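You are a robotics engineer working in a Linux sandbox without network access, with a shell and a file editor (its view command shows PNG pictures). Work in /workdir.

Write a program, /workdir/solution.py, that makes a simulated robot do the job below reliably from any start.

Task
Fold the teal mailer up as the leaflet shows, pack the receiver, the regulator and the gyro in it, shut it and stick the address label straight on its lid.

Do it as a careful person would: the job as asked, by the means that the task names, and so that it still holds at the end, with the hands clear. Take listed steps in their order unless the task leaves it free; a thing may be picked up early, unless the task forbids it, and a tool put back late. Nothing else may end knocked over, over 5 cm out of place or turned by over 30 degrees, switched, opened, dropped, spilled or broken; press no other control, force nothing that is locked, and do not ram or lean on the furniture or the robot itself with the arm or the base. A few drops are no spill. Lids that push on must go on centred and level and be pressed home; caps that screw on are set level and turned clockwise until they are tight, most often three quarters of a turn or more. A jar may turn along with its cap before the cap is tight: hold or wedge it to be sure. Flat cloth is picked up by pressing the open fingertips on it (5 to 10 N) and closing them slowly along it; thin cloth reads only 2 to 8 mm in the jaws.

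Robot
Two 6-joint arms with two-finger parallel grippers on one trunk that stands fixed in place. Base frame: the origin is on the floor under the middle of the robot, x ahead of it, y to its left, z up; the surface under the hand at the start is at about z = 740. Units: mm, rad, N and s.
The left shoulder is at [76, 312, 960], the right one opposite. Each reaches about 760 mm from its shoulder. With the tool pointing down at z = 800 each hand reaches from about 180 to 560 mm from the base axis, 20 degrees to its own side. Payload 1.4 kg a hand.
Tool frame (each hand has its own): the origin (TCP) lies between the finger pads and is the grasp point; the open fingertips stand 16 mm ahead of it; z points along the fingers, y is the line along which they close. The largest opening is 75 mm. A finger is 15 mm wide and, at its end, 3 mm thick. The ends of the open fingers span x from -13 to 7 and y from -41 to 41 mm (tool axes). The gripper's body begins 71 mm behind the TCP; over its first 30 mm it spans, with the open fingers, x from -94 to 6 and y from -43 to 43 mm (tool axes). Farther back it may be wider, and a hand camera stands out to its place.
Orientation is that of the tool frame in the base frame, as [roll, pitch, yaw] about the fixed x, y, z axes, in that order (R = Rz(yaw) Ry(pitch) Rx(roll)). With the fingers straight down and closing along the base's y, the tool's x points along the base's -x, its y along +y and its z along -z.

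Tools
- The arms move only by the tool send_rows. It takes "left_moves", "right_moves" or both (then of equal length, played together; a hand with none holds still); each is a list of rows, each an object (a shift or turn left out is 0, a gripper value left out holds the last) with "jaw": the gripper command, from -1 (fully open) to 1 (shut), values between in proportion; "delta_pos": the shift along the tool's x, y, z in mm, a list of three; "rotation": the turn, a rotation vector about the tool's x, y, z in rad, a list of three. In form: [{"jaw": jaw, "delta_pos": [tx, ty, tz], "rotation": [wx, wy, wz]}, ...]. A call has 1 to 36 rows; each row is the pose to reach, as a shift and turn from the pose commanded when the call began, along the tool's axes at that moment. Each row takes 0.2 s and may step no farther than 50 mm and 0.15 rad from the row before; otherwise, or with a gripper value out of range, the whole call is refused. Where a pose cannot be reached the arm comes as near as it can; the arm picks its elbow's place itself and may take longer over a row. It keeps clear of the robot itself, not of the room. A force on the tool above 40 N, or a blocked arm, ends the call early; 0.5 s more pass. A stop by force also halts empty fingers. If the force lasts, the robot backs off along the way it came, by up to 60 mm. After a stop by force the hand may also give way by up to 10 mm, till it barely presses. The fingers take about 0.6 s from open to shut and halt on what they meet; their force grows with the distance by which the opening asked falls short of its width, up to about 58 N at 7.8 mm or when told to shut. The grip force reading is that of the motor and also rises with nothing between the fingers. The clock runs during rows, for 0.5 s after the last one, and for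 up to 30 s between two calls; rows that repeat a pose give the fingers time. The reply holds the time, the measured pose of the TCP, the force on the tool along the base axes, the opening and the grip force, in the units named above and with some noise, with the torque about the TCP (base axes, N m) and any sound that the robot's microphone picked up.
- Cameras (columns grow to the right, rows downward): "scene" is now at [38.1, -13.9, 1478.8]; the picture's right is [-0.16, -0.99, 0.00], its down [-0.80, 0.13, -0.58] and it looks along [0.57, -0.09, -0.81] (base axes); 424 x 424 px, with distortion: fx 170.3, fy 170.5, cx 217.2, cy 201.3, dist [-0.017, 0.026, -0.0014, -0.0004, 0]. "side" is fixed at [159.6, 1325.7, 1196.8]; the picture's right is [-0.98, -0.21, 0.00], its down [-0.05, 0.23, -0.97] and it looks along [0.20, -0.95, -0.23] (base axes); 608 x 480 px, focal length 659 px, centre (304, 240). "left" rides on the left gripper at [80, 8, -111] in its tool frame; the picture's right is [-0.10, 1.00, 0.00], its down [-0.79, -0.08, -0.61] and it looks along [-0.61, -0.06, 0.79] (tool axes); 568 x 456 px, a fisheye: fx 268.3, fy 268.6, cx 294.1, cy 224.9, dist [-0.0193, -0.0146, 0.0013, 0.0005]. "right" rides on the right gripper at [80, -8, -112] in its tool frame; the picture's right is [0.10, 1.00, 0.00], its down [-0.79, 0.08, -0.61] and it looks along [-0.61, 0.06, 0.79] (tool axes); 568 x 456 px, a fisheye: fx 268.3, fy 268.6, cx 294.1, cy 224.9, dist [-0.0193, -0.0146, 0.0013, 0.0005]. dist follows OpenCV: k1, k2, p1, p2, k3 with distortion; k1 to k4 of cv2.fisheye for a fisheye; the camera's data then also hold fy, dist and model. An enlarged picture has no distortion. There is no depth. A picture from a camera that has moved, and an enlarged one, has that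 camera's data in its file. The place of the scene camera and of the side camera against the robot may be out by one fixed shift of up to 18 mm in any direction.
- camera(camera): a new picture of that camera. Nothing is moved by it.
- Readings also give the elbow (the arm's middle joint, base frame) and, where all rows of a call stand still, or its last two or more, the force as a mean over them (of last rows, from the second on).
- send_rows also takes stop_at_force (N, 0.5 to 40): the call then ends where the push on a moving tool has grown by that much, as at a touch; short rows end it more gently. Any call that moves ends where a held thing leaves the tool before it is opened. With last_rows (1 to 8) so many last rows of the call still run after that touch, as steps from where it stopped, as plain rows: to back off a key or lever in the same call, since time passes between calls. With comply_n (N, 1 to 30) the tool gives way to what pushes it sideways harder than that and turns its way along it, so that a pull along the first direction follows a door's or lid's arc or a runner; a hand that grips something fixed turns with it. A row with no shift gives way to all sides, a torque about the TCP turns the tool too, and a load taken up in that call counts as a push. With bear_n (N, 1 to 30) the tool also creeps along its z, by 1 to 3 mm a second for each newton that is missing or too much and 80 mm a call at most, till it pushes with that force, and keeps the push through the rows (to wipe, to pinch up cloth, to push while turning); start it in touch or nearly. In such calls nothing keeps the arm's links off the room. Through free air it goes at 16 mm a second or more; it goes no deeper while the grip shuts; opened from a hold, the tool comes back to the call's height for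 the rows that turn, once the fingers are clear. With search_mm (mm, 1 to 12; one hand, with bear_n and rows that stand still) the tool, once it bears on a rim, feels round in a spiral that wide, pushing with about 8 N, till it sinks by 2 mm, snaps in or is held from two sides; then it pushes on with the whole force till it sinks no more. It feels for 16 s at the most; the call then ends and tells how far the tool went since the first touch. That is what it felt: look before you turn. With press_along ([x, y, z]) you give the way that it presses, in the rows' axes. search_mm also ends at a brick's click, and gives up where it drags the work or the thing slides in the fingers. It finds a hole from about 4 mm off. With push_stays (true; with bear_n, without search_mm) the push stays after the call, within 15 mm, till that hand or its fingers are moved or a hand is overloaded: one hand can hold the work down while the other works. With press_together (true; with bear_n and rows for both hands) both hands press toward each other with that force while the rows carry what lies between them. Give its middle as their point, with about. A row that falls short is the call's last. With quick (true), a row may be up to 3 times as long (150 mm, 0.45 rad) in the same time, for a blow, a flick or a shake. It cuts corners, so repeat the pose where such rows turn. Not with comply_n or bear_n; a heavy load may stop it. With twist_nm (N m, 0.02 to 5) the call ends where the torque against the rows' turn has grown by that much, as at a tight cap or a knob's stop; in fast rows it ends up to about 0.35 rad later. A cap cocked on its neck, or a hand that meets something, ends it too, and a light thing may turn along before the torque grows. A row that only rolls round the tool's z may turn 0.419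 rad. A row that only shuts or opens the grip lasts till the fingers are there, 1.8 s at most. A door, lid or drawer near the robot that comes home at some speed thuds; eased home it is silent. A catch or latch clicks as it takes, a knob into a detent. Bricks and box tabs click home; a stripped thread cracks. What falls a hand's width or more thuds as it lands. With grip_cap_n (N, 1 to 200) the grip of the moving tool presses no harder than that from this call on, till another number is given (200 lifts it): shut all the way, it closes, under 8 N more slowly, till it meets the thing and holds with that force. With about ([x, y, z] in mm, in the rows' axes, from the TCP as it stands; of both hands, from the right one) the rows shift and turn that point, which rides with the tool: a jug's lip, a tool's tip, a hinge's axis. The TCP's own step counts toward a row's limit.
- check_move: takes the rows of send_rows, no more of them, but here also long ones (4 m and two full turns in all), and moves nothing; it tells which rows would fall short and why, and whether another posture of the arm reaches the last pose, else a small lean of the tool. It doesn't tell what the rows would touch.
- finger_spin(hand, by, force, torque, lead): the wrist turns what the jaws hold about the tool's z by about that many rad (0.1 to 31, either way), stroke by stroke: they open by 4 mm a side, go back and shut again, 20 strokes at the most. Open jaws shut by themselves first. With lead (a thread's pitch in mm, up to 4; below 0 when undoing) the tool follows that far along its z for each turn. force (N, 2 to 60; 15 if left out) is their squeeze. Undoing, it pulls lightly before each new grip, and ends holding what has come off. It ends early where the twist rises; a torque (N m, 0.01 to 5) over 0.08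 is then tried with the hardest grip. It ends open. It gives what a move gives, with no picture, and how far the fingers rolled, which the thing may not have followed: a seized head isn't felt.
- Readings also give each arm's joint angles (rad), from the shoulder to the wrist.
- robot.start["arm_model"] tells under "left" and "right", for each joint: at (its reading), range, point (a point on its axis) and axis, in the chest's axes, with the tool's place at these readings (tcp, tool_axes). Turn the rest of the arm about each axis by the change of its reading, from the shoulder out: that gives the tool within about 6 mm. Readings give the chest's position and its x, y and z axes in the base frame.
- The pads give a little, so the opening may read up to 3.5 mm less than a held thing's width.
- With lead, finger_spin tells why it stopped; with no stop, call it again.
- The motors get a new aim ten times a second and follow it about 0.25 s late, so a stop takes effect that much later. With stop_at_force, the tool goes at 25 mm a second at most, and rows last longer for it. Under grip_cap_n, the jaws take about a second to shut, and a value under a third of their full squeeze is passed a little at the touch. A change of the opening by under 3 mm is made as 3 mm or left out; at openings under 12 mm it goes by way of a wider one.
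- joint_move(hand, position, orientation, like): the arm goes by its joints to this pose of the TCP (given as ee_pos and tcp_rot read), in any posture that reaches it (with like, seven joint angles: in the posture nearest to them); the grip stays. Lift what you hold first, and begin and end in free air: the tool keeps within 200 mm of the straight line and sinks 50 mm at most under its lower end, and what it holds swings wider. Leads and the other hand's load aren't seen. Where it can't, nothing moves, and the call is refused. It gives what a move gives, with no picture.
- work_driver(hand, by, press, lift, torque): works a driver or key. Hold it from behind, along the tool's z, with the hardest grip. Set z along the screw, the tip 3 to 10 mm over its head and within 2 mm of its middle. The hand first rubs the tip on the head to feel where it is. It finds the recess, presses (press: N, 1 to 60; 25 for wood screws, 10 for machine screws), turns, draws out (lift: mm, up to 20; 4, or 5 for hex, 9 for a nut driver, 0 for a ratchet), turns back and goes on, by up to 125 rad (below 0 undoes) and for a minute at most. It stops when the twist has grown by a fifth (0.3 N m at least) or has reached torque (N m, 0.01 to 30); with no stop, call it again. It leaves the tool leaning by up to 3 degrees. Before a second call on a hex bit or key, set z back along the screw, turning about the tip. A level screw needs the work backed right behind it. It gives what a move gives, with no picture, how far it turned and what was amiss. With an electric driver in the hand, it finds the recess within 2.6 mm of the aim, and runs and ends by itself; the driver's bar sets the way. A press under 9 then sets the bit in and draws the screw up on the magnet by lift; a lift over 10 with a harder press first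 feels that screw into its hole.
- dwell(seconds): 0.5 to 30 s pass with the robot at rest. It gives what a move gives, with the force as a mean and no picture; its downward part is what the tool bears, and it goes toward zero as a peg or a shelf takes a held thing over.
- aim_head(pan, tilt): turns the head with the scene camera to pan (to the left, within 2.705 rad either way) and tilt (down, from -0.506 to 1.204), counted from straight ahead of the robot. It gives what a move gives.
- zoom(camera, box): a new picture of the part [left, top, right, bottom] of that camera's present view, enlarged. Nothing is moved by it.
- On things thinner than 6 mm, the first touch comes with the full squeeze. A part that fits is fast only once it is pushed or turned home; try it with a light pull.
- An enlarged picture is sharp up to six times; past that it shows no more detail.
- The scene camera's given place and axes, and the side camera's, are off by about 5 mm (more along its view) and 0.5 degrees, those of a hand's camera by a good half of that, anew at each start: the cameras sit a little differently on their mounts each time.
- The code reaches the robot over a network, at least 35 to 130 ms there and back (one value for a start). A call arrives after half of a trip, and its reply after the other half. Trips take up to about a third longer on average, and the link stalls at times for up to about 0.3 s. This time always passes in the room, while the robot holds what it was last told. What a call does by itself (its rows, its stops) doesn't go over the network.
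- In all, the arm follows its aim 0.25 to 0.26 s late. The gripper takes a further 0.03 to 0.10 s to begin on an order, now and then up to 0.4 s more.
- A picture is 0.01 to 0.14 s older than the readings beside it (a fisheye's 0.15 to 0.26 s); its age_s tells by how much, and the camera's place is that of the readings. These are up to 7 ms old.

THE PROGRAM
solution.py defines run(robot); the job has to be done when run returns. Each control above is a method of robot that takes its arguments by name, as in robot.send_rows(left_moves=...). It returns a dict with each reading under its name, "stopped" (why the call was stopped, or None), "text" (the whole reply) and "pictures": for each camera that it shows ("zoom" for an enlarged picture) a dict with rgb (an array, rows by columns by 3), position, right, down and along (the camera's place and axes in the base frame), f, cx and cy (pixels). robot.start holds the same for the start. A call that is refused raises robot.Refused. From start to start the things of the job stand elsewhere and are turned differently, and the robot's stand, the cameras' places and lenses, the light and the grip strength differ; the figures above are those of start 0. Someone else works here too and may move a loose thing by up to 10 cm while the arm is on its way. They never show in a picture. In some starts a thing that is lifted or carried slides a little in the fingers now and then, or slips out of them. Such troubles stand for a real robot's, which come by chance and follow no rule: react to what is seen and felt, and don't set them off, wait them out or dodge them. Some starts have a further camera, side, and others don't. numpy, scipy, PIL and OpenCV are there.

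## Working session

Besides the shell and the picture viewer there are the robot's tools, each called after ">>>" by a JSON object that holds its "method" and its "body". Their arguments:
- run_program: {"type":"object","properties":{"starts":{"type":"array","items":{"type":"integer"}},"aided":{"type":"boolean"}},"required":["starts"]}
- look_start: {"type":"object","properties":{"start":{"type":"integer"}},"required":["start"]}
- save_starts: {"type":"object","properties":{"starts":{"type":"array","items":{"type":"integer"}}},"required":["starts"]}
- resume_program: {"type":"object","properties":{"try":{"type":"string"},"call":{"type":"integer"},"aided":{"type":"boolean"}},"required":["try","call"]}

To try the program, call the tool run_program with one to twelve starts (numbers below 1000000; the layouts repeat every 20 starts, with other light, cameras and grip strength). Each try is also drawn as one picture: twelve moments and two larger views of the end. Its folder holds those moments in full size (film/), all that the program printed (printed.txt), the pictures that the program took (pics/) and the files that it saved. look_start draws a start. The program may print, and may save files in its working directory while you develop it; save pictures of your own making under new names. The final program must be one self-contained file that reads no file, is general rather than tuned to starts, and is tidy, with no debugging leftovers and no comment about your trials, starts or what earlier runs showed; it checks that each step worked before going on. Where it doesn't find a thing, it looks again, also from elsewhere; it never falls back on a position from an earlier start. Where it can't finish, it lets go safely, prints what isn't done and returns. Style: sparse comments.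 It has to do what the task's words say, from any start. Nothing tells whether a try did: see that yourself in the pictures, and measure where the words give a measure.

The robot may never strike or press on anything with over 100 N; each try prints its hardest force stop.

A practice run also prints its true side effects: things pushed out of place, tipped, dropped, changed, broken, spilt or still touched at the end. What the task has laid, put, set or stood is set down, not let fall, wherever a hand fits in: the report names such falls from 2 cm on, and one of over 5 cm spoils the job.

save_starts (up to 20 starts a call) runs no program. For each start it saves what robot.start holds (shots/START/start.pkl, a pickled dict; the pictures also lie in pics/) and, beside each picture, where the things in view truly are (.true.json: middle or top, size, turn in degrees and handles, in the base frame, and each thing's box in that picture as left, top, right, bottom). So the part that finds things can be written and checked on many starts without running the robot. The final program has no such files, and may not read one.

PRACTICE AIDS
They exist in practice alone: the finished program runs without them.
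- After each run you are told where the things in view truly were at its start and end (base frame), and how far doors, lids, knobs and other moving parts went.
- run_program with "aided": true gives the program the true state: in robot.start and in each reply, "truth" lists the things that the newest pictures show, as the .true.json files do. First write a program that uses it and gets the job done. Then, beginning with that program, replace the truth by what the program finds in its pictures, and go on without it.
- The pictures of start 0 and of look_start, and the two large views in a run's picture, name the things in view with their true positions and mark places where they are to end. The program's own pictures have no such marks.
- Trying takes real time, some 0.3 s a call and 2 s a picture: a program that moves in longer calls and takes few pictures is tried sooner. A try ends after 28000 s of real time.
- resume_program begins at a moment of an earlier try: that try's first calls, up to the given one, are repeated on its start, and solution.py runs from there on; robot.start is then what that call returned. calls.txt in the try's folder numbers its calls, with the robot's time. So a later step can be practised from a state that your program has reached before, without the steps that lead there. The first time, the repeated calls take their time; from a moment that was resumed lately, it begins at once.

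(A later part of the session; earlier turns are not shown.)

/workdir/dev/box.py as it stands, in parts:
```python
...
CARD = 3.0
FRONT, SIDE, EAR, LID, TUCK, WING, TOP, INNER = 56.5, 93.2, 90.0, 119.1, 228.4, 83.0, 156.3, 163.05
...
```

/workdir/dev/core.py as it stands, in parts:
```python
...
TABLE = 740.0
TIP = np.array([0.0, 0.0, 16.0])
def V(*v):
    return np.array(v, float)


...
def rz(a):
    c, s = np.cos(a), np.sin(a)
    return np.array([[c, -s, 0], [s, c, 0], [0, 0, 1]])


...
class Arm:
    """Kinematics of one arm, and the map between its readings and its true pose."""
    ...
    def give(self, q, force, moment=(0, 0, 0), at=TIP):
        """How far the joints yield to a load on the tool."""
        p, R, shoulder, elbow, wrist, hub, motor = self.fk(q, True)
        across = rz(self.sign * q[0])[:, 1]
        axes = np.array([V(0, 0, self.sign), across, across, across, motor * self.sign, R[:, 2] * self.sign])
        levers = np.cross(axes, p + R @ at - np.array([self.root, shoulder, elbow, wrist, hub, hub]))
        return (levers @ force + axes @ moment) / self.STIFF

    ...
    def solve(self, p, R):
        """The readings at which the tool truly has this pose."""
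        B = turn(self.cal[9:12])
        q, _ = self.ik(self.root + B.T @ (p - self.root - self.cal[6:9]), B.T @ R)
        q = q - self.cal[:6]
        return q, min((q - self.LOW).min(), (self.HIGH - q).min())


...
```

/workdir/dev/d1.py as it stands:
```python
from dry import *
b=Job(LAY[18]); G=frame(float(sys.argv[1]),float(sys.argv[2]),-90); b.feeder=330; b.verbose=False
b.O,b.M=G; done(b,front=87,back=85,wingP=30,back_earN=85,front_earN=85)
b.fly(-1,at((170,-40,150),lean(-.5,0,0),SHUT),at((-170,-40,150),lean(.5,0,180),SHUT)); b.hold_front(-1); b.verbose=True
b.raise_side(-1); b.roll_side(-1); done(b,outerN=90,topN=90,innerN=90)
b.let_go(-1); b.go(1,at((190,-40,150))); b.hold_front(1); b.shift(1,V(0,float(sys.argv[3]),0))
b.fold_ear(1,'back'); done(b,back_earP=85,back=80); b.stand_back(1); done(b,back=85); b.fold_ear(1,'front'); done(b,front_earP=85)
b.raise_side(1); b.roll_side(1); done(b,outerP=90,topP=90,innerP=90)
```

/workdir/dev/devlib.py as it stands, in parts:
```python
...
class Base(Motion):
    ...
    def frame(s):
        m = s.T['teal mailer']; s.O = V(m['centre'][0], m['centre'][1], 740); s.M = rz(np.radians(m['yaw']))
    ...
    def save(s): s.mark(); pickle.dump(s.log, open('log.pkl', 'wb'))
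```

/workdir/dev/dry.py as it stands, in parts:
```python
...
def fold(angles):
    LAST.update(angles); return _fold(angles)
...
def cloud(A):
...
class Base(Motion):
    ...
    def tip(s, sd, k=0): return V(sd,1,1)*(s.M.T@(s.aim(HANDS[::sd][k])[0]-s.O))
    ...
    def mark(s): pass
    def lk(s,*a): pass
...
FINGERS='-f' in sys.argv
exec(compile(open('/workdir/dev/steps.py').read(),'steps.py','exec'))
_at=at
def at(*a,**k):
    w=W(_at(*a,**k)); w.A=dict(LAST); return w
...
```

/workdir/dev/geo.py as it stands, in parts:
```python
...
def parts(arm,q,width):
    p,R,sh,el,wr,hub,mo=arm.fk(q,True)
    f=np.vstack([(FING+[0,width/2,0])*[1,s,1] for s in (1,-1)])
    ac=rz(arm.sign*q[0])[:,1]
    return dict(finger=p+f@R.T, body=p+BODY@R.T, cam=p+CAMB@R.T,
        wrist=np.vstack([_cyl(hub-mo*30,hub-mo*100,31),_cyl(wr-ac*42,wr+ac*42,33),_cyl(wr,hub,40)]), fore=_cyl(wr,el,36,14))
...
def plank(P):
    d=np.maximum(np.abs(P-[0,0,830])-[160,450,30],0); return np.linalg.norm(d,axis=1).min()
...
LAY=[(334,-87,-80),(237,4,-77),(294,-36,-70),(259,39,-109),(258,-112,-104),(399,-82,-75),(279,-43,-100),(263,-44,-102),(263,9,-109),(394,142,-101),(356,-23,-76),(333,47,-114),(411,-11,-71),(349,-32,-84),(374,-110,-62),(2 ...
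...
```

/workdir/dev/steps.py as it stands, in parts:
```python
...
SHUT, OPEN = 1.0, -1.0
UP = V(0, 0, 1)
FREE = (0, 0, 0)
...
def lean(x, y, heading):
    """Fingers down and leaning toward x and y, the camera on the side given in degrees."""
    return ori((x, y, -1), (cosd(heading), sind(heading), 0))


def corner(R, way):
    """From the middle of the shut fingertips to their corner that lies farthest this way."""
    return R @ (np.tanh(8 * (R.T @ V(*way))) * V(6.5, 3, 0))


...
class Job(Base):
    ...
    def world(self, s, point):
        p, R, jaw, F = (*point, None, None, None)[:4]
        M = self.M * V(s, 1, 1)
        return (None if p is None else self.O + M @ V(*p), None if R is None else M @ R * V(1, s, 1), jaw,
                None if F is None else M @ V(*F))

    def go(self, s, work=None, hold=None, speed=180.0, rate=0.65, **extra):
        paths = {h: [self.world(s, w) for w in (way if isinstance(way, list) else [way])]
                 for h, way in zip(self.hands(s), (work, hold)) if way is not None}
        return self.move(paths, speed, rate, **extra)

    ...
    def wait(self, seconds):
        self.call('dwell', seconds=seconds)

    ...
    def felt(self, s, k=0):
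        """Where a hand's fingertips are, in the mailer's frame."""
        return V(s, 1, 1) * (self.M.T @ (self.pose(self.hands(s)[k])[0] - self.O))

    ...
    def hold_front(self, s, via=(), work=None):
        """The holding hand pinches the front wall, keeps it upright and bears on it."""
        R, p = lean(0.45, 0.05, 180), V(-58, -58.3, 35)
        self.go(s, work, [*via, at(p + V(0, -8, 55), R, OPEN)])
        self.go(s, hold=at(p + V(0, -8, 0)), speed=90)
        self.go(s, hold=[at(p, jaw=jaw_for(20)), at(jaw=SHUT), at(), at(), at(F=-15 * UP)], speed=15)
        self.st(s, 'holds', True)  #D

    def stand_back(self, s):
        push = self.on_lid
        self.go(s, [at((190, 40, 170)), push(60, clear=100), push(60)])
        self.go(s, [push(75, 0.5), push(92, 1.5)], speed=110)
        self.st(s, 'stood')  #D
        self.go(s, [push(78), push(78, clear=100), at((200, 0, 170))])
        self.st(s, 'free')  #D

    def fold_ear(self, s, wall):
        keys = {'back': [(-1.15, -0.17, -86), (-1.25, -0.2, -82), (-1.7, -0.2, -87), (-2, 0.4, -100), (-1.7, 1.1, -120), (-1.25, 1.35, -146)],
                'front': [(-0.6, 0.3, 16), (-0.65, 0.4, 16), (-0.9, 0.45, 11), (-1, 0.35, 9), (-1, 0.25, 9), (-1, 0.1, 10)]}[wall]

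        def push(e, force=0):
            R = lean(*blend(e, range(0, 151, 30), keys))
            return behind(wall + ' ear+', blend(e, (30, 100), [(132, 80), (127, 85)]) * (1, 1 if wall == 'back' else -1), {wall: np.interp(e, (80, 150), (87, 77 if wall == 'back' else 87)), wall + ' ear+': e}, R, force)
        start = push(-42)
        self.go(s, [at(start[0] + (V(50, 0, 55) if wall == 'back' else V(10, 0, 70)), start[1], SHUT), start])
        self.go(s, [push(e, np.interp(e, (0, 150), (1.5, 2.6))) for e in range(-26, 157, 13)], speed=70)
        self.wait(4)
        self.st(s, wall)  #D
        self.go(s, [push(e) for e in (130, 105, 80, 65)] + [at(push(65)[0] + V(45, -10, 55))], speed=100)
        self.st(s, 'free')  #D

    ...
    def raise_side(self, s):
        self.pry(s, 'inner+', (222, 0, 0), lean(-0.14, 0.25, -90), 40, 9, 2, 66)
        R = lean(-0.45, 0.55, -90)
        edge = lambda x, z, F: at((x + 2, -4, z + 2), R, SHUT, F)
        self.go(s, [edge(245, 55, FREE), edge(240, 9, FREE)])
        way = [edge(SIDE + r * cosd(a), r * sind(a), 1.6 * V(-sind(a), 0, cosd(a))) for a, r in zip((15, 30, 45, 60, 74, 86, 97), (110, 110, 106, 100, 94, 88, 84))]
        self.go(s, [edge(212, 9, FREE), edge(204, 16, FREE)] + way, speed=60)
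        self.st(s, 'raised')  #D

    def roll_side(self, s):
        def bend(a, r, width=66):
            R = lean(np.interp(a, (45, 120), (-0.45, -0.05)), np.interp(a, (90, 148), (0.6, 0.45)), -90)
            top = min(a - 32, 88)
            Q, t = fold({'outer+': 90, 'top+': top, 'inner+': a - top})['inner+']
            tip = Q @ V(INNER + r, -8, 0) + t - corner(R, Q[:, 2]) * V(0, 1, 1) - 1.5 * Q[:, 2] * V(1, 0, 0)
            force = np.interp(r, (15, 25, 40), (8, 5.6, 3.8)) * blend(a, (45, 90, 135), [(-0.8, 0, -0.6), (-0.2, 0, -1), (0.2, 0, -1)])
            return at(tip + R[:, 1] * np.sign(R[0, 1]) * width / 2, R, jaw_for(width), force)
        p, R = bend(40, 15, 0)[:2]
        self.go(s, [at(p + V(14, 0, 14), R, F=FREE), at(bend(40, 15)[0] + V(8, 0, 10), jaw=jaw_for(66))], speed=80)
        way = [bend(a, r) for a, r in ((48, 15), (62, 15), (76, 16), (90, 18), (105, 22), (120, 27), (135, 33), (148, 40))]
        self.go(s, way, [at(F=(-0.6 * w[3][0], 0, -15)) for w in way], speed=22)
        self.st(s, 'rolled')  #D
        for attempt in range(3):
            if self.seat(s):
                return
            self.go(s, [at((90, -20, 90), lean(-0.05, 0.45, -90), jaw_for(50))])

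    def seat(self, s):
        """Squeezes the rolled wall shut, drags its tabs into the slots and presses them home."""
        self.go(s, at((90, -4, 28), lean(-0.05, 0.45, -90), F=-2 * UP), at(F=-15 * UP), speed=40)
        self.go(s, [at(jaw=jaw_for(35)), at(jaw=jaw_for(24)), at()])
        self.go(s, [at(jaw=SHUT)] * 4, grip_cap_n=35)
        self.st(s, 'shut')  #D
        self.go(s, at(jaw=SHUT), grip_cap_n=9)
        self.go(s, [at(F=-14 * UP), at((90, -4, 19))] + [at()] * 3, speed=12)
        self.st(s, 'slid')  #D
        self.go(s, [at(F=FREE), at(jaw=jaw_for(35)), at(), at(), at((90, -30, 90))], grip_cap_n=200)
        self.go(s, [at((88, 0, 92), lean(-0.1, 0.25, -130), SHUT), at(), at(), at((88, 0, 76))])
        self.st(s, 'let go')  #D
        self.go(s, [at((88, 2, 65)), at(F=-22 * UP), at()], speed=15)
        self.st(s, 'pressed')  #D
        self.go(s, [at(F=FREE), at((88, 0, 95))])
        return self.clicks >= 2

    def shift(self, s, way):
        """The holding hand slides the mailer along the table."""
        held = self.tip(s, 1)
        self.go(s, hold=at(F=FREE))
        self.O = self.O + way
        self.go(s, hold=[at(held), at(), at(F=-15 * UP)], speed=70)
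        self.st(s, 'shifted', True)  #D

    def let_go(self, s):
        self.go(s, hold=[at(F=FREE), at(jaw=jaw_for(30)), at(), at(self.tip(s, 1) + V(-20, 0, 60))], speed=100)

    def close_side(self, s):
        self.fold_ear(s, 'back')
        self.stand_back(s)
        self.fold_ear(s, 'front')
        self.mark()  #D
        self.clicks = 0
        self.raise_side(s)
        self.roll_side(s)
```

```bash
cd /workdir/dev; cat > /tmp/t.py <<'E'
import sys,pickle; sys.path.insert(0,'/workdir/dev')
from dry import *
st=pickle.load(open('/workdir/runs/055_start18/state86.pkl','rb')); a=Arm('left'); a.__dict__.update(st['arm']['left']); print(st['O'],st['M'])
for f in (0,10,16,18,20,22):
    d=a.goal+a.give(a.goal,V(0,0,-f))+a.FRICTION*np.sign(a.give(a.goal,V(0,0,-1))); P=parts(a,d,9); print(f,{k:round(plank(v)) for k,v in P.items()}, P['cam'].min(0))
b=Job(LAY[18])
for x in (380,400):
 for y0 in (0,70):
  for ly in (.45,.55,.6):
   for y in (-4,-14):
    b.O,b.M=frame(x,y0,-90); p,R,_,F=b.world(1,at((90,y,19),lean(-.05,ly,-90),F=-14*UP)); a=Arm('right'); q,m=a.solve(p-R@TIP,R); d=q+a.give(q,F)+a.FRICTION*np.sign(a.give(q,F)); P=parts(a,d,9); T,names=cloud({'back':85,'wing+':30})
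    print(x,y0,ly,y,round(np.degrees(m)),round(plank(P['cam'])),round(T.query((parts(a,q,9)['body']-b.O)@b.M)[0].min()))
E
python3 /tmp/t.py
```

```text
[378.  -6. 740.] [[-0.1  1.   0. ]
 [-1.  -0.1  0. ]
 [ 0.   0.   1. ]]
0 {'finger': 164, 'body': 145, 'cam': 47, 'wrist': 135, 'fore': 161} [206.5  80.5 815.1]
10 {'finger': 136, 'body': 122, 'cam': 22, 'wrist': 115, 'fore': 146} [182.   98.3 806.9]
16 {'finger': 119, 'body': 107, 'cam': 8, 'wrist': 104, 'fore': 137} [167.7 107.1 804.7]
18 {'finger': 114, 'body': 101, 'cam': 3, 'wrist': 100, 'fore': 134} [163.  110.1 804.3]
20 {'finger': 108, 'body': 96, 'cam': 0, 'wrist': 97, 'fore': 131} [158.4 113.2 804.2]
22 {'finger': 103, 'body': 91, 'cam': 0, 'wrist': 93, 'fore': 128} [153.9 116.2 804.3]
380 0 0.45 -4 53 32 1
380 0 0.45 -14 51 22 2
380 0 0.55 -4 49 20 2
380 0 0.55 -14 47 11 10
380 0 0.6 -4 47 15 5
380 0 0.6 -14 45 6 14
380 70 0.45 -4 66 34 1
380 70 0.45 -14 64 25 2
380 70 0.55 -4 62 23 2
380 70 0.55 -14 60 14 10
380 70 0.6 -4 60 18 5
380 70 0.6 -14 58 9 14
400 0 0.45 -4 57 51 1
400 0 0.45 -14 55 41 2
400 0 0.55 -4 53 39 2
400 0 0.55 -14 51 29 10
400 0 0.6 -4 51 33 5
400 0 0.6 -14 49 24 14
400 70 0.45 -4 70 53 1
400 70 0.45 -14 68 44 2
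400 70 0.55 -4 66 42 2
400 70 0.55 -14 64 32 10
400 70 0.6 -4 64 37 5
400 70 0.6 -14 62 27 14
```

```bash
cd /workdir; python3 - <<'E'
s=open('dev/steps.py').read()
s=s.replace("np.interp(a, (90, 148), (0.6, 0.45)), -90)","0.58, -90)").replace("Q @ V(INNER + r, -8, 0)","Q @ V(INNER + r, -12, 0)")
s=s.replace("lean(-0.05, 0.45, -90)","lean(-0.05, 0.58, -90)").replace("(90, -4, 28)","(90, -10, 28)").replace("(90, -4, 19)","(90, -10, 19)").replace("at((90, -30, 90))], grip_cap_n=200","at((90, -40, 90))], grip_cap_n=200").replace("at((90, -20, 90), lean","at((90, -35, 90), lean")
s=s.replace("[at((88, 0, 92), lean(-0.1, 0.25, -130), SHUT), at(), at(), at((88, 0, 76))]","[at((89, -10, 92), lean(-0.3, 0.15, -25), SHUT), at((89, 0, 76))]").replace("at((88, 2, 65)), at(F=-22","at((89, 0, 64)), at(F=-22").replace("at((88, 0, 95))])\n        return","at((92, -5, 95))])\n        return")
s=s.replace('''    def shift(self, s, way):
        """The holding hand slides the mailer along the table."""
        held = self.tip(s, 1)
        self.go(s, hold=at(F=FREE))
        self.O = self.O + way
        self.go(s, hold=[at(held), at(), at(F=-15 * UP)], speed=70)
''','''    def shift(self, s, x, y):
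        """The holding hand slides the mailer along the table and sets it square."""
        self.go(s, hold=at(F=FREE))
        self.O, self.M = V(x, y, TABLE), SQUARE
        self.go(s, hold=[at(*PINCH), at(), at(F=-15 * UP)], speed=70)
''')
s=s.replace("R, p = lean(0.45, 0.05, 180), V(-58, -58.3, 35)","p, R = PINCH")
s=s.replace('''def corner(R, way):''','''SQUARE = rz(-np.pi / 2)
PINCH = V(-58, -58.3, 35), lean(0.45, 0.05, 180)


def corner(R, way):''')
open('dev/steps.py','w').write(s)
E
sed -i 's/b.shift(1,V(0,float(sys.argv\[3\]),0))/b.shift(1,400,float(sys.argv[3]))/' dev/d1.py; cd dev; python3 d1.py 400 0 70
cd ..; cat > dev/e.py <<'E'
def run(robot):
    b = Job(robot)
    def look(P, half):
        b.lk('scene', P, half); b.st(1, 'look'); b.frame(); b.mark()
    b.go(-1, at((190,-40,150))); b.let_go(-1); b.go(1, at((190,-40,150))); look((0,0,30), 130)
    b.hold_front(1); b.shift(1, 400, 60); look((0,0,30), 130)
    b.close_side(1); b.go(1, at((190,-40,150))); look((60,0,30), 130)
    b.save()
E
./mk dev/e.py 58 99
```

```text
t 0 {'front': 87, 'back': 85, 'wingP': 30, 'back_earN': 85, 'front_earN': 85}
  pry:91 l finger:table=13
  seat:278 l body:tuck=5 l body:lid=8
  seat:280 l body:tuck=5 l body:lid=4
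  seat:282 l body:tuck=5 l body:lid=4
t 57 {'outerN': 90, 'topN': 90, 'innerN': 90}
  fold_ear:231 r elbow=33
t 91 {'back_earP': 85, 'back': 80}
t 98 {'back': 85}
t 113 {'front_earP': 85}
  pry:91 r finger:table=13
  pry:98 r body:wing+=9
  raise_side:245 r feeder=11
  roll_side:261 r body:wing+=5
  seat:270 r body:wing+=8
  seat:271 r body:wing+=8
  seat:272 r body:wing+=8
  seat:274 r body:wing+=8
  seat:275 r body:wing+=7
  seat:277 r body:wing+=7
  seat:278 r body:tuck=5 r body:lid=8
  seat:280 r body:tuck=5 r body:lid=4
  seat:282 r body:tuck=5 r body:lid=4
t 160 {'outerP': 90, 'topP': 90, 'innerP': 90}
```

```bash
cd /workdir; sed -i 's/lean(-0.3, 0.15, -25)/lean(-0.3, 0.2, -5)/' dev/steps.py; (cd dev; python3 d1.py 400 0 60 | grep -E "seat:2(78|8)|elbow"); ./mk dev/e.py 58 99
```

```text
  fold_ear:231 r elbow=33
```

>>> {"method": "resume_program", "body": {"try": "058_start18", "call": 99, "aided": true}}

```text
start 18: the program ran to its end; ended at 403 s after 61 calls; force stops 2, the hardest at 40 N; side effects: ml box front is still touched; picture: runs/059_start18/film.png
truly, at the start (base frame, mm): teal mailer middle [311.0, -14.0, 741.0], turned -72.0 degrees; receiver middle [422.0, 374.0, 752.0], turned -10.0 degrees; teal mailer inside top [315.0, -13.0, 743.0], turned -72.0 degrees; regulator middle [412.0, 300.0, 753.0], turned -3.0 degrees; gyro middle [432.0, 449.0, 752.0], turned -1.0 degrees; address label middle [358.0, -368.0, 815.0], turned -70.0 degrees; teal mailer front wall middle [227.0, -40.0, 741.0], turned to 0.0 degrees (shut 90.0, open 0.0); sunscreen middle [265.0, 585.0, 781.0], turned -100.0 degrees; teal mailer right front ear middle [263.0, -150.0, 741.0], turned to -0.0 degrees (shut 90.0, open 0.0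); teal mailer right outer wall middle [349.0, -133.0, 741.0], turned to -0.0 degrees (shut 90.0, open 0.0); teal mailer right wall top middle [359.0, -166.0, 741.0], turned to 0.0 degrees (shut 90.0, open 0.0); teal mailer back wall middle [395.0, 13.0, 741.0], turned to -0.0 degrees (shut 90.0, open 0.0); teal mailer left front ear middle [194.0, 69.0, 741.0], turned to -0.0 degrees (shut 90.0, open 0.0); teal mailer right back ear middle [428.0, -97.0, 741.0], turned to 0.0 degrees (shut 90.0, open 0.0); teal mailer left outer wall middle [273.0, 105.0, 741.0], turned to -0.0 degrees (shut 90.0, open 0.0); teal mailer right inner wall middle [370.0, -199.0, 741.0], turned to 0.0 degrees (shut 90.0, open 0.0)
truly, at the end (base frame, mm): teal mailer middle [406.0, 79.0, 742.0], turned -86.0 degrees; receiver middle [422.0, 374.0, 752.0], turned -10.0 degrees; teal mailer inside top [410.0, 80.0, 743.0], turned -86.0 degrees; regulator middle [412.0, 300.0, 753.0], turned -3.0 degrees; gyro middle [432.0, 449.0, 752.0], turned -1.0 degrees; address label middle [358.0, -368.0, 815.0], turned -70.0 degrees; teal mailer left front ear middle [367.0, 167.0, 773.0], turned to 89.5 degrees (shut 90.0, open 0.0); teal mailer left inner wall middle [401.0, 166.0, 774.0], turned to 89.0 degrees (shut 90.0, open 0.0); teal mailer front wall middle [348.0, 76.0, 773.0], turned to 87.0 degrees (shut 90.0, open 0.0); teal mailer left wall top middle [400.0, 170.0, 805.0], turned to 90.3 degrees (shut 90.0, open 0.0); teal mailer left outer wall middle [400.0, 173.0, 773.0], turned to 89.5 degrees (shut 90.0, open 0.0); teal mailer left back ear middle [433.0, 171.0, 772.0], turned to 89.5 degrees (shut 90.0, open 0.0); teal mailer right inner wall middle [416.0, -75.0, 812.0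], turned to -0.3 degrees (shut 90.0, open 0.0); teal mailer back wall middle [464.0, 83.0, 774.0], turned to 88.0 degrees (shut 90.0, open 0.0); teal mailer left lid wing middle [455.0, 188.0, 860.0], turned to -0.3 degrees (shut 90.0, open 0.0); teal mailer lid middle [461.0, 83.0, 860.0], turned to 5.2 degrees (shut 90.0, open 0.0)
truly, parts that move: teal mailer front wall turns from 90 (shut) to 0 (open) degrees: 0 at the start, 0 to 90.1 on the way, 87 at the end; teal mailer right front ear turns from 90 (shut) to 0 (open) degrees: -0 at the start, -1.1 to 169 on the way, 97.9 at the end; teal mailer right outer wall turns from 90 (shut) to 0 (open) degrees: -0 at the start, -0 to 91 on the way, 25.4 at the end; teal mailer right wall top turns from 90 (shut) to 0 (open) degrees: 0 at the start, -0.2 to 109.2 on the way, 48.5 at the end; teal mailer back wall turns from 90 (shut) to 0 (open) degrees: -0 at the start, -0 to 90.3 on the way, 88 at the end; teal mailer left front ear turns from 90 (shut) to 0 (open) degrees: -0 at the start, -0 to 89.5 on the way, 89.5 at the end; teal mailer right back ear turns from 90 (shut) to 0 (open) degrees: 0 at the start, -6 to 164.8 on the way, 95.2 at the end; teal mailer left outer wall turns from 90 (shut) to 0 (open) degrees: -0 at the start, -0 to 89.9 on the way, 89.5 at the end
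be=95 Lbe=90
[120] free  r 159,-36,83 d -2,2,2 F -2,1,-2 box 0,0,4 0 t2 Lfe=90 Li=86 Lt=93 F=90 Lo=90 Lbe=90 Rfe=98 Rw=30
MARK 120
[123] pried  r 168,-5,49 d 1,5,10 F 3,0,2 w40 box 0,1,2 1 Ri=24 Lfe=90 Rt=33 Li=86 Lt=93 F=88 Lo=90 Ro=3 Lbe=90 Rfe=98
[124] free  r 204,1,63 d 0,-1,-2 F 0,-1,1 w40 box 0,1,2 1 Lfe=90 Li=86 Lt=93 F=88 Ri=9 Lo=90 Rt=13 Lbe=90 Rw=30
[126] raised  r 97,1,83 d -12,-5,3 F 3,0,1 box -1,1,2 1 Rt=4 Lfe=90 Rw=77 Li=87 Lt=93 Ro=86 F=88 Lo=90 Rfe=98
[128] rolled  r 122,-8,66 d -27,2,-32 F 10,-9,30 w65 box -1,1,1 1 Lfe=90 Rt=27 Ri=-3 Li=87 Lt=93 F=88 Ro=91 Lo=90 Rfe=101 Rbe=101
[131]  ! stopped in row 2 (right hand): the force on the tool passed its limit at 40 N (the readings are from after the stop); the commanded pose is now the measured one
[131] shut  r 97,0,62 d 0,0,0 F 1,0,1 box -2,2,2 1 Rt=17 Ri=5 Lfe=90 Ro=90 Rfe=99 Rbe=96 Li=87 Lt=93 F=88 Lo=90
[133] slid  r 95,-6,48 d -5,-4,-29 F 7,-8,36 box -2,2,2 1 Rt=18 Ri=8 Lfe=90 Ro=91 Rfe=98 Rbe=96 Li=87 Lt=93 F=88 Lo=90
[135] let go  r 93,-3,78 d -4,3,-2 F 4,-3,3 box -10,4,1 2 Ri=10 Rt=25 Lfe=90 Ro=81 Li=87 Lt=92 F=88 Rfe=98 Lo=90 Rw=131
[136] pressed  r 125,-4,49 d -36,4,15 F 6,1,21 box -11,5,2 2 Rt=69 Ri=8 Lfe=90 Ro=50 Li=88 Lt=91 F=88 Lo=90 Rfe=98 Rbe=95
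[141] shut  r 106,-17,18 d -16,7,10 F 3,0,5 box -11,5,2 2 Rfe=98 Lfe=90 Ro=90 Rt=27 Li=89 Lt=91 F=88 Lo=90 Rbe=95 Ri=-5
[143] slid  r 117,-37,-1 d -27,27,20 F 4,-1,16 box -11,5,2 2 Lfe=90 Rfe=98 Ro=84 Li=89 Lt=91 F=88 Lo=90 Rt=40 Rbe=95 Lbe=90
[145] let go  r 100,-2,72 d -11,2,4 F 4,-4,2 box -14,6,2 3 Rt=48 Lfe=90 Ro=70 Li=89 Lt=91 F=88 Rfe=98 Lo=90 Rw=104
[146] pressed  r 133,-30,39 d -44,30,25 F 5,-2,22 box -14,6,1 3 Lfe=90 Rt=86 Ri=4 Li=89 Lt=91 F=87 Ro=36 Lo=90 Rfe=98 Lbe=90
[149]  ! stopped in row 8 (right hand): the force on the tool passed its limit at 40 N (the readings are from after the stop); the commanded pose is now the measured one
[151] shut  r 122,-36,46 d 5,-2,0 F 0,0,0 box -14,6,2 3 Lfe=90 Rt=46 Rfe=98 Li=89 Lt=90 F=88 Lo=90 Ro=59 Lbe=90
[153] slid  r 145,-68,-1 d -55,58,20 F 6,-5,12 box -17,7,2 4 Lfe=90 Li=89 Lt=90 F=88 Lo=90 Rfe=98 Rt=109 Lbe=90 Ro=37 Ri=3
[155] let go  r 87,-18,75 d 2,18,1 F 2,-5,2 box -21,19,2 6 Lfe=90 Ri=5 Rfe=98 F=85 Li=89 Lt=90 Lo=90 Rt=83 Ro=32 Rw=87
[156] pressed  r 136,-67,6 d -47,67,58 F 1,-1,2 box -19,11,2 4 Lfe=90 Li=89 F=87 Lt=90 Lo=90 Rfe=98 Rt=49 Ro=25 Lbe=90
[160] look  r 185,-38,152 d 5,-2,-2 F -1,0,0 w50 box -17,10,2 4 Lfe=90 Li=89 F=87 Lt=90 Lo=90 Lbe=90 B=88 L=5
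MARK 160
MARK 160
```

```bash
cd /workdir; head -24 runs/059*/printed.txt | cut -c1-200; ls runs/059*/film
```

```text
[103] look  r 192,-42,147 d -2,2,3 F 0,1,-2 w30 box 1,0,1 0 Rw=30 Lt=94 Lfe=90 Lo=90 Li=86
MARK 103
[106] holds  r 190,-42,148 d -1,2,2 F 0,-1,-1 w30 l -59,-61,33 d 1,3,2 F 1,1,18 w2 box 0,-1,2 0 Lfe=90 Li=86 Lt=94 F=87 Lo=90 Lbe=90 B=88 Rw=30
[108] shifted  r 254,-77,148 d -1,2,2 F -1,0,0 w30 l -60,-63,33 d 2,5,2 F 0,-1,18 w2 box -2,-4,2 0 Lfe=90 Li=86 Lt=94 F=88 Lo=90 Lbe=90 B=88
[109] look  r 254,-77,148 d -1,2,2 F -1,0,0 w30 box -2,-4,2 0 Lfe=90 Li=86 Lt=94 F=88 Lo=90 Lbe=90 B=88
MARK 109
[112] back  r 61,46,33 d -3,-2,0 F 0,-1,2 box 0,1,2 0 Rbe=165 Lfe=90 Li=86 Lt=94 F=88 Lo=90 B=88 Rw=30 Lbe=90
[113] free  r 158,9,81 d -1,5,3 F -1,-2,0 box 0,1,2 0 Lfe=90 Li=86 Lt=94 F=88 Lo=90 Rw=30 Lbe=90
[115] stood  r 56,52,178 d 0,8,5 F -1,4,1 box 0,1,4 0 t2 Lfe=90 Li=86 Lt=93 F=90 Lo=90 Rw=30 Lbe=90 L=3 B=90
[116] free  r 201,-3,168 d -1,3,2 F 1,3,0 box 0,1,4 0 t2 Lfe=90 Li=86 Lt=93 F=90 Lo=90 Lbe=90 B=90 Rw=30
[119] front  r 68,-39,27 d -6,8,4 F 3,1,1 box 0,1,4 0 t2 Rfe=169 Lfe=90 Li=86 Lt=93 F=90 Lo=90 Rbe=95 Lbe=90
[120] free  r 159,-36,83 d -2,2,2 F -2,1,-2 box 0,0,4 0 t2 Lfe=90 Li=86 Lt=93 F=90 Lo=90 Lbe=90 Rfe=98 Rw=30
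MARK 120
[123] pried  r 168,-5,49 d 1,5,10 F 3,0,2 w40 box 0,1,2 1 Ri=24 Lfe=90 Rt=33 Li=86 Lt=93 F=88 Lo=90 Ro=3 Lbe=90 Rfe=98
[124] free  r 204,1,63 d 0,-1,-2 F 0,-1,1 w40 box 0,1,2 1 Lfe=90 Li=86 Lt=93 F=88 Ri=9 Lo=90 Rt=13 Lbe=90 Rw=30
[126] raised  r 97,1,83 d -12,-5,3 F 3,0,1 box -1,1,2 1 Rt=4 Lfe=90 Rw=77 Li=87 Lt=93 Ro=86 F=88 Lo=90 Rfe=98
[128] rolled  r 122,-8,66 d -27,2,-32 F 10,-9,30 w65 box -1,1,1 1 Lfe=90 Rt=27 Ri=-3 Li=87 Lt=93 F=88 Ro=91 Lo=90 Rfe=101 Rbe=101
[131]  ! stopped in row 2 (right hand): the force on the tool passed its limit at 40 N (the readings are from after the stop); the commanded pose is now the measured one
[131] shut  r 97,0,62 d 0,0,0 F 1,0,1 box -2,2,2 1 Rt=17 Ri=5 Lfe=90 Ro=90 Rfe=99 Rbe=96 Li=87 Lt=93 F=88 Lo=90
[133] slid  r 95,-6,48 d -5,-4,-29 F 7,-8,36 box -2,2,2 1 Rt=18 Ri=8 Lfe=90 Ro=91 Rfe=98 Rbe=96 Li=87 Lt=93 F=88 Lo=90
[135] let go  r 93,-3,78 d -4,3,-2 F 4,-3,3 box -10,4,1 2 Ri=10 Rt=25 Lfe=90 Ro=81 Li=87 Lt=92 F=88 Rfe=98 Lo=90 Rw=131
[136] pressed  r 125,-4,49 d -36,4,15 F 6,1,21 box -11,5,2 2 Rt=69 Ri=8 Lfe=90 Ro=50 Li=88 Lt=91 F=88 Lo=90 Rfe=98 Rbe=95
[141] shut  r 106,-17,18 d -16,7,10 F 3,0,5 box -11,5,2 2 Rfe=98 Lfe=90 Ro=90 Rt=27 Li=89 Lt=91 F=88 Lo=90 Rbe=95 Ri=-5
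[143] slid  r 117,-37,-1 d -27,27,20 F 4,-1,16 box -11,5,2 2 Lfe=90 Rfe=98 Ro=84 Li=89 Lt=91 F=88 Lo=90 Rt=40 Rbe=95 Lbe=90
00_208s.png
01_219s.png
02_233s.png
03_249s.png
04_263s.png
05_278s.png
06_313s.png
07_332s.png
08_351s.png
09_371s.png
10_391s.png
11_403s.png
```

View /workdir/runs/059_start18/film.png

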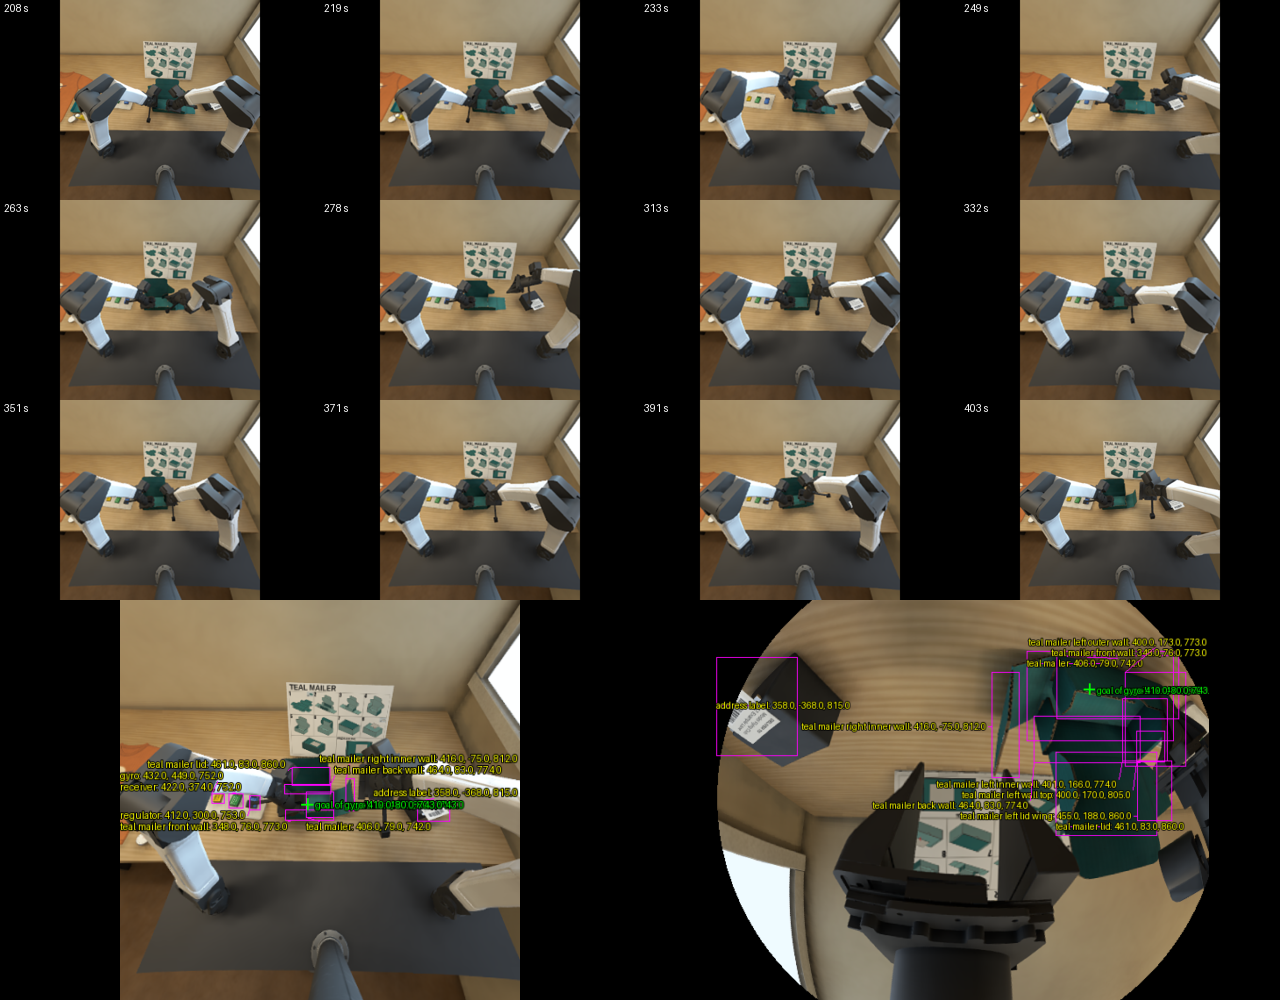

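```bash
cd /workdir; python3 - <<'E'
s=open('dev/steps.py').read()
s=s.replace('''    def fold_ear(self, s, wall):''','''    def flatten_wing(self):
        """Pushes the pinched wing back out of the side wall's way."""
        R = lean(-0.15, 0.8, -60)

        def push(w, force=0):
            Q, t = fold({'back': 88, 'lid': np.interp(w, (-20, 10), (-12, 0)), 'wing+': w})['wing+']
            return at(Q @ V(125, 186, CARD) + t - corner(R, -Q[:, 2]), R, SHUT, -force * Q[:, 2])
        self.go(1, [at(push(35)[0] + V(25, -45, 0), R, SHUT), at(push(35)[0] + V(0, -18, 0))])
        self.go(1, [push(w, 1.3) for w in (25, 10, -5, -20, -35)], speed=70)
        self.wait(2)
        self.st(1, 'back')  #D
        self.go(1, [push(-10), at(push(0)[0] + V(15, -50, 0))], speed=120)
        self.st(1, 'free')  #D

    def fold_ear(self, s, wall):''')
s=s.replace('''        self.stand_back(s)
        self.fold_ear(s, 'front')
''','''        if s < 0:
            self.stand_back(s)
        self.fold_ear(s, 'front')
        if s > 0:
            self.flatten_wing()
''')
open('dev/steps.py','w').write(s)
E
sed -i "s/^b.raise_side(1)/b.flatten_wing(); done(b,wingP=0); b.raise_side(1)/" dev/d1.py; (cd dev; python3 d1.py 400 0 60 | tail -8)
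cat > dev/e.py <<'E'
def run(robot):
    b = Job(robot)
    def look(P, half):
        b.lk('scene', P, half); b.st(1, 'look'); b.frame(); b.mark()
    b.flatten_wing(); b.mark(); b.raise_side(1); b.mark(); b.roll_side(1); b.go(1, at((190,-40,150))); look((60,0,30), 130)
    b.save()
E
./mk dev/e.py 59 120
```

```text
t 91 {'back_earP': 85, 'back': 80}
t 98 {'back': 85}
t 113 {'front_earP': 85}
  flatten_wing:231 r body:tuck=4
t 123 {'wingP': 0}
  pry:91 r finger:table=13
  raise_side:259 r feeder=11
t 168 {'outerP': 90, 'topP': 90, 'innerP': 90}
```

>>> {"method": "resume_program", "body": {"try": "059_start18", "call": 120, "aided": true}}

```text
start 18: the program ran to its end; ended at 404 s after 44 calls; force stops 0; side effects: ml box front is still touched; picture: runs/060_start18/film.png
truly, at the start (base frame, mm): teal mailer middle [311.0, -14.0, 741.0], turned -72.0 degrees; receiver middle [422.0, 374.0, 752.0], turned -10.0 degrees; teal mailer inside top [315.0, -13.0, 743.0], turned -72.0 degrees; regulator middle [412.0, 300.0, 753.0], turned -3.0 degrees; gyro middle [432.0, 449.0, 752.0], turned -1.0 degrees; address label middle [358.0, -368.0, 815.0], turned -70.0 degrees; teal mailer front wall middle [227.0, -40.0, 741.0], turned to 0.0 degrees (shut 90.0, open 0.0); sunscreen middle [265.0, 585.0, 781.0], turned -100.0 degrees; teal mailer right front ear middle [263.0, -150.0, 741.0], turned to -0.0 degrees (shut 90.0, open 0.0); teal mailer right outer wall middle [349.0, -133.0, 741.0], turned to -0.0 degrees (shut 90.0, open 0.0); teal mailer right wall top middle [359.0, -166.0, 741.0], turned to 0.0 degrees (shut 90.0, open 0.0); teal mailer back wall middle [395.0, 13.0, 741.0], turned to -0.0 degrees (shut 90.0,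 open 0.0); teal mailer left front ear middle [194.0, 69.0, 741.0], turned to -0.0 degrees (shut 90.0, open 0.0); teal mailer right back ear middle [428.0, -97.0, 741.0], turned to 0.0 degrees (shut 90.0, open 0.0); teal mailer left outer wall middle [273.0, 105.0, 741.0], turned to -0.0 degrees (shut 90.0, open 0.0); teal mailer right inner wall middle [370.0, -199.0, 741.0], turned to 0.0 degrees (shut 90.0, open 0.0)
truly, at the end (base frame, mm): teal mailer middle [398.0, 61.0, 742.0], turned -89.0 degrees; receiver middle [422.0, 374.0, 752.0], turned -10.0 degrees; teal mailer inside top [402.0, 61.0, 744.0], turned -89.0 degrees; regulator middle [412.0, 300.0, 753.0], turned -3.0 degrees; gyro middle [432.0, 449.0, 752.0], turned -1.0 degrees; address label middle [358.0, -368.0, 815.0], turned -70.0 degrees; teal mailer left front ear middle [364.0, 151.0, 773.0], turned to 89.5 degrees (shut 90.0, open 0.0); teal mailer left inner wall middle [396.0, 148.0, 774.0], turned to 86.5 degrees (shut 90.0, open 0.0); teal mailer left wall top middle [395.0, 151.0, 805.0], turned to 92.8 degrees (shut 90.0, open 0.0); teal mailer front wall middle [341.0, 60.0, 773.0], turned to 88.6 degrees (shut 90.0, open 0.0); teal mailer left outer wall middle [396.0, 155.0, 774.0], turned to 89.6 degrees (shut 90.0, open 0.0); teal mailer right inner wall middle [401.0, -99.0, 802.0], turned to 25.5 degrees (shut 90.0, open 0.0); teal mailer back wall middle [455.0, 62.0, 774.0], turned to 88.9 degrees (shut 90.0, open 0.0); teal mailer left lid wing middle [454.0, 168.0, 861.0], turned to -0.3 degrees (shut 90.0, open 0.0); teal mailer lid middle [456.0, 62.0, 861.0], turned to -0.8 degrees (shut 90.0, open 0.0); teal mailer right lid wing middle [460.0, -43.0, 861.0], turned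 to -3.3 degrees (shut 90.0, open 0.0)
truly, parts that move: teal mailer front wall turns from 90 (shut) to 0 (open) degrees: 0 at the start, 0 to 90.1 on the way, 88.6 at the end; teal mailer right front ear turns from 90 (shut) to 0 (open) degrees: -0 at the start, -1.1 to 169 on the way, 81 at the end; teal mailer right outer wall turns from 90 (shut) to 0 (open) degrees: -0 at the start, -0 to 57.6 on the way, 21.5 at the end; teal mailer right wall top turns from 90 (shut) to 0 (open) degrees: 0 at the start, 0 to 66.3 on the way, 35.4 at the end; teal mailer back wall turns from 90 (shut) to 0 (open) degrees: -0 at the start, -0 to 90.3 on the way, 88.9 at the end; teal mailer left front ear turns from 90 (shut) to 0 (open) degrees: -0 at the start, -0 to 89.5 on the way, 89.5 at the end; teal mailer right back ear turns from 90 (shut) to 0 (open) degrees: 0 at the start, -6 to 164.8 on the way, 95.1 at the end; teal mailer left outer wall turns from 90 (shut) to 0 (open) degrees: -0 at the start, -0 to 89.6 on the way, 89.6 at the end
[123] back  r 124,92,119 d 0,3,2 F 2,-2,0 box 0,1,1 0 Rw=-25 Lfe=90 Li=86 Lt=93 F=88 Lo=90 Lbe=90 Rbe=95 L=-8 B=85
[124] free  r 145,6,124 d -4,3,2 F -2,2,0 box 0,1,2 0 Lfe=90 Li=86 Lt=93 F=88 Lo=90 Rw=-4 Lbe=90 Rfe=98 Rbe=95 B=88
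MARK 124
[127] pried  r 179,-5,49 d -11,5,10 F 5,-1,2 w40 box -1,1,2 1 Lfe=90 Ri=28 Li=86 Lt=93 F=88 Lo=90 Rt=21 Lbe=90 Rfe=98
[128] free  r 203,-1,63 d 0,1,-1 F -1,0,-1 w40 box -1,1,2 1 Lfe=90 Li=86 Lt=93 F=88 Lo=90 Ri=8 Rt=5 Lbe=90 Rfe=98
[130] raised  r 82,-2,90 d 3,-2,-4 F 2,-1,2 box -1,1,2 1 Ri=32 Lfe=90 Rt=63 Li=86 Lt=93 F=88 Lo=90 Rfe=98 Rw=-3 Ro=53
MARK 130
[132] rolled  r 100,-17,62 d -5,10,-28 F 8,-9,28 w65 box -1,2,1 1 Ri=62 Lfe=90 Rt=57 Rfe=138 Ro=56 Li=86 Lt=93 F=88 Lo=90 Rbe=141
[135] shut  r 73,1,65 d 17,-11,-37 F 3,-7,20 box -2,3,1 2 Ri=53 Lfe=90 Rfe=140 Rt=66 Li=86 Lt=93 F=88 Lo=90 Ro=53 Rbe=148
[137] slid  r 75,-4,55 d 15,-6,-36 F 4,-9,33 box -2,3,1 2 Ri=54 Lfe=90 Rfe=146 Rt=66 Li=86 Lt=93 F=88 Ro=54 Lo=90 Rbe=154
[139] let go  r 89,-1,75 d 0,1,1 F 1,-2,0 box -2,3,2 2 Lfe=90 Ri=30 Rfe=98 Li=86 Lt=93 F=88 Lo=90 Rbe=95 Rt=44 Rw=-3
[140] pressed  r 148,-70,5 d -59,70,59 F 0,-1,1 box -2,3,2 2 Lfe=90 Li=86 Lt=93 F=88 Lo=90 Rfe=98 Rt=36 Ro=21 Ri=26 Lbe=90
[145] shut  r 91,-19,21 d -1,9,7 F -2,0,0 w3 box -1,3,2 2 Rfe=88 Lfe=90 Ro=22 Li=86 Lt=93 Rbe=95 F=88 Lo=90 Rt=36 Ri=26
[147] slid  r 92,-21,15 d -2,11,4 F -1,-1,16 w3 box -1,3,2 2 Rfe=88 Lfe=90 Ro=22 Li=86 Lt=93 Rbe=95 F=88 Lo=90 Rt=36 Ri=26
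[149] let go  r 89,0,78 d 0,0,-2 F 1,-1,0 box -1,3,2 2 t1 Lfe=90 Li=86 Lt=93 Rfe=88 F=88 Lo=90 Ri=26 Rbe=95 Rw=-3 Ro=22
[150] pressed  r 148,-69,5 d -59,69,59 F 0,0,2 box -1,3,2 2 t1 Lfe=90 Li=86 Lt=93 F=88 Lo=90 Rfe=89 Rt=35 Ro=21 Ri=25 Lbe=90
[155] shut  r 93,-18,19 d -3,8,9 F -2,-1,0 w3 box 1,2,2 1 t1 Rfe=88 Lfe=90 Ro=22 Rbe=95 Li=86 Lt=93 F=88 Lo=90 Rt=35 Ri=26
[157] slid  r 93,-21,12 d -3,11,7 F -2,0,12 w3 box 1,2,2 1 Rfe=88 Lfe=90 Ro=22 Rbe=95 Li=86 Lt=93 F=88 Lo=90 Rt=35 Ri=26
[159] let go  r 90,-2,76 d -1,2,0 F 1,-3,1 box 1,2,2 1 t1 Lfe=90 Rfe=88 Li=86 Lt=93 F=88 Lo=90 Rbe=95 Ri=26 Rw=-3 Ro=22
[160] pressed  r 106,-16,47 d -17,16,17 F 0,0,18 box 1,2,2 1 Rfe=78 Lfe=90 Ri=26 Ro=22 Rt=35 Li=86 Lt=93 Rbe=95 F=89 Lo=90
[164] look  r 191,-42,150 d -1,2,0 F -2,1,0 w50 box 1,2,2 1 t1 Lfe=90 Li=86 Lt=93 F=89 Lo=90 Lbe=90 Ri=26 B=89
MARK 164
MARK 164
```

```bash
cd /workdir; python3 - <<'E'
s=open('dev/steps.py').read()
s=s.replace("lean(-0.14, 0.25, -90), 40, 9, 2, 66)","lean(-0.14, 0.25, -90), 40, 10, 3, 70)")
s=s.replace("""        self.go(s, [edge(245, 55, FREE), edge(240, 9, FREE)])
""","""        self.go(s, [edge(245, 55, FREE), edge(241, 8, FREE)])
""")
s=s.replace("self.go(s, [edge(212, 9, FREE), edge(204, 16, FREE)] + way, speed=60)","""self.go(s, [edge(232, 3, FREE), edge(208, 3, FREE)], speed=40)
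        self.st(s, 'under')  #D
        self.go(s, [edge(203, 16, FREE)] + way[:3], speed=60)
        self.st(s, 'half')  #D
        self.go(s, way[3:], speed=60)""")
s=s.replace("""        for attempt in range(3):
            if self.seat""","""        if self.felt(s)[2] > 45: return  #D
        for attempt in range(2):
            if self.seat""")
open('dev/steps.py','w').write(s)
E
sed -i 's/b.flatten_wing(); b.mark(); //' dev/e.py; ./mk dev/e.py 60 124
```

```text
(no output)
```

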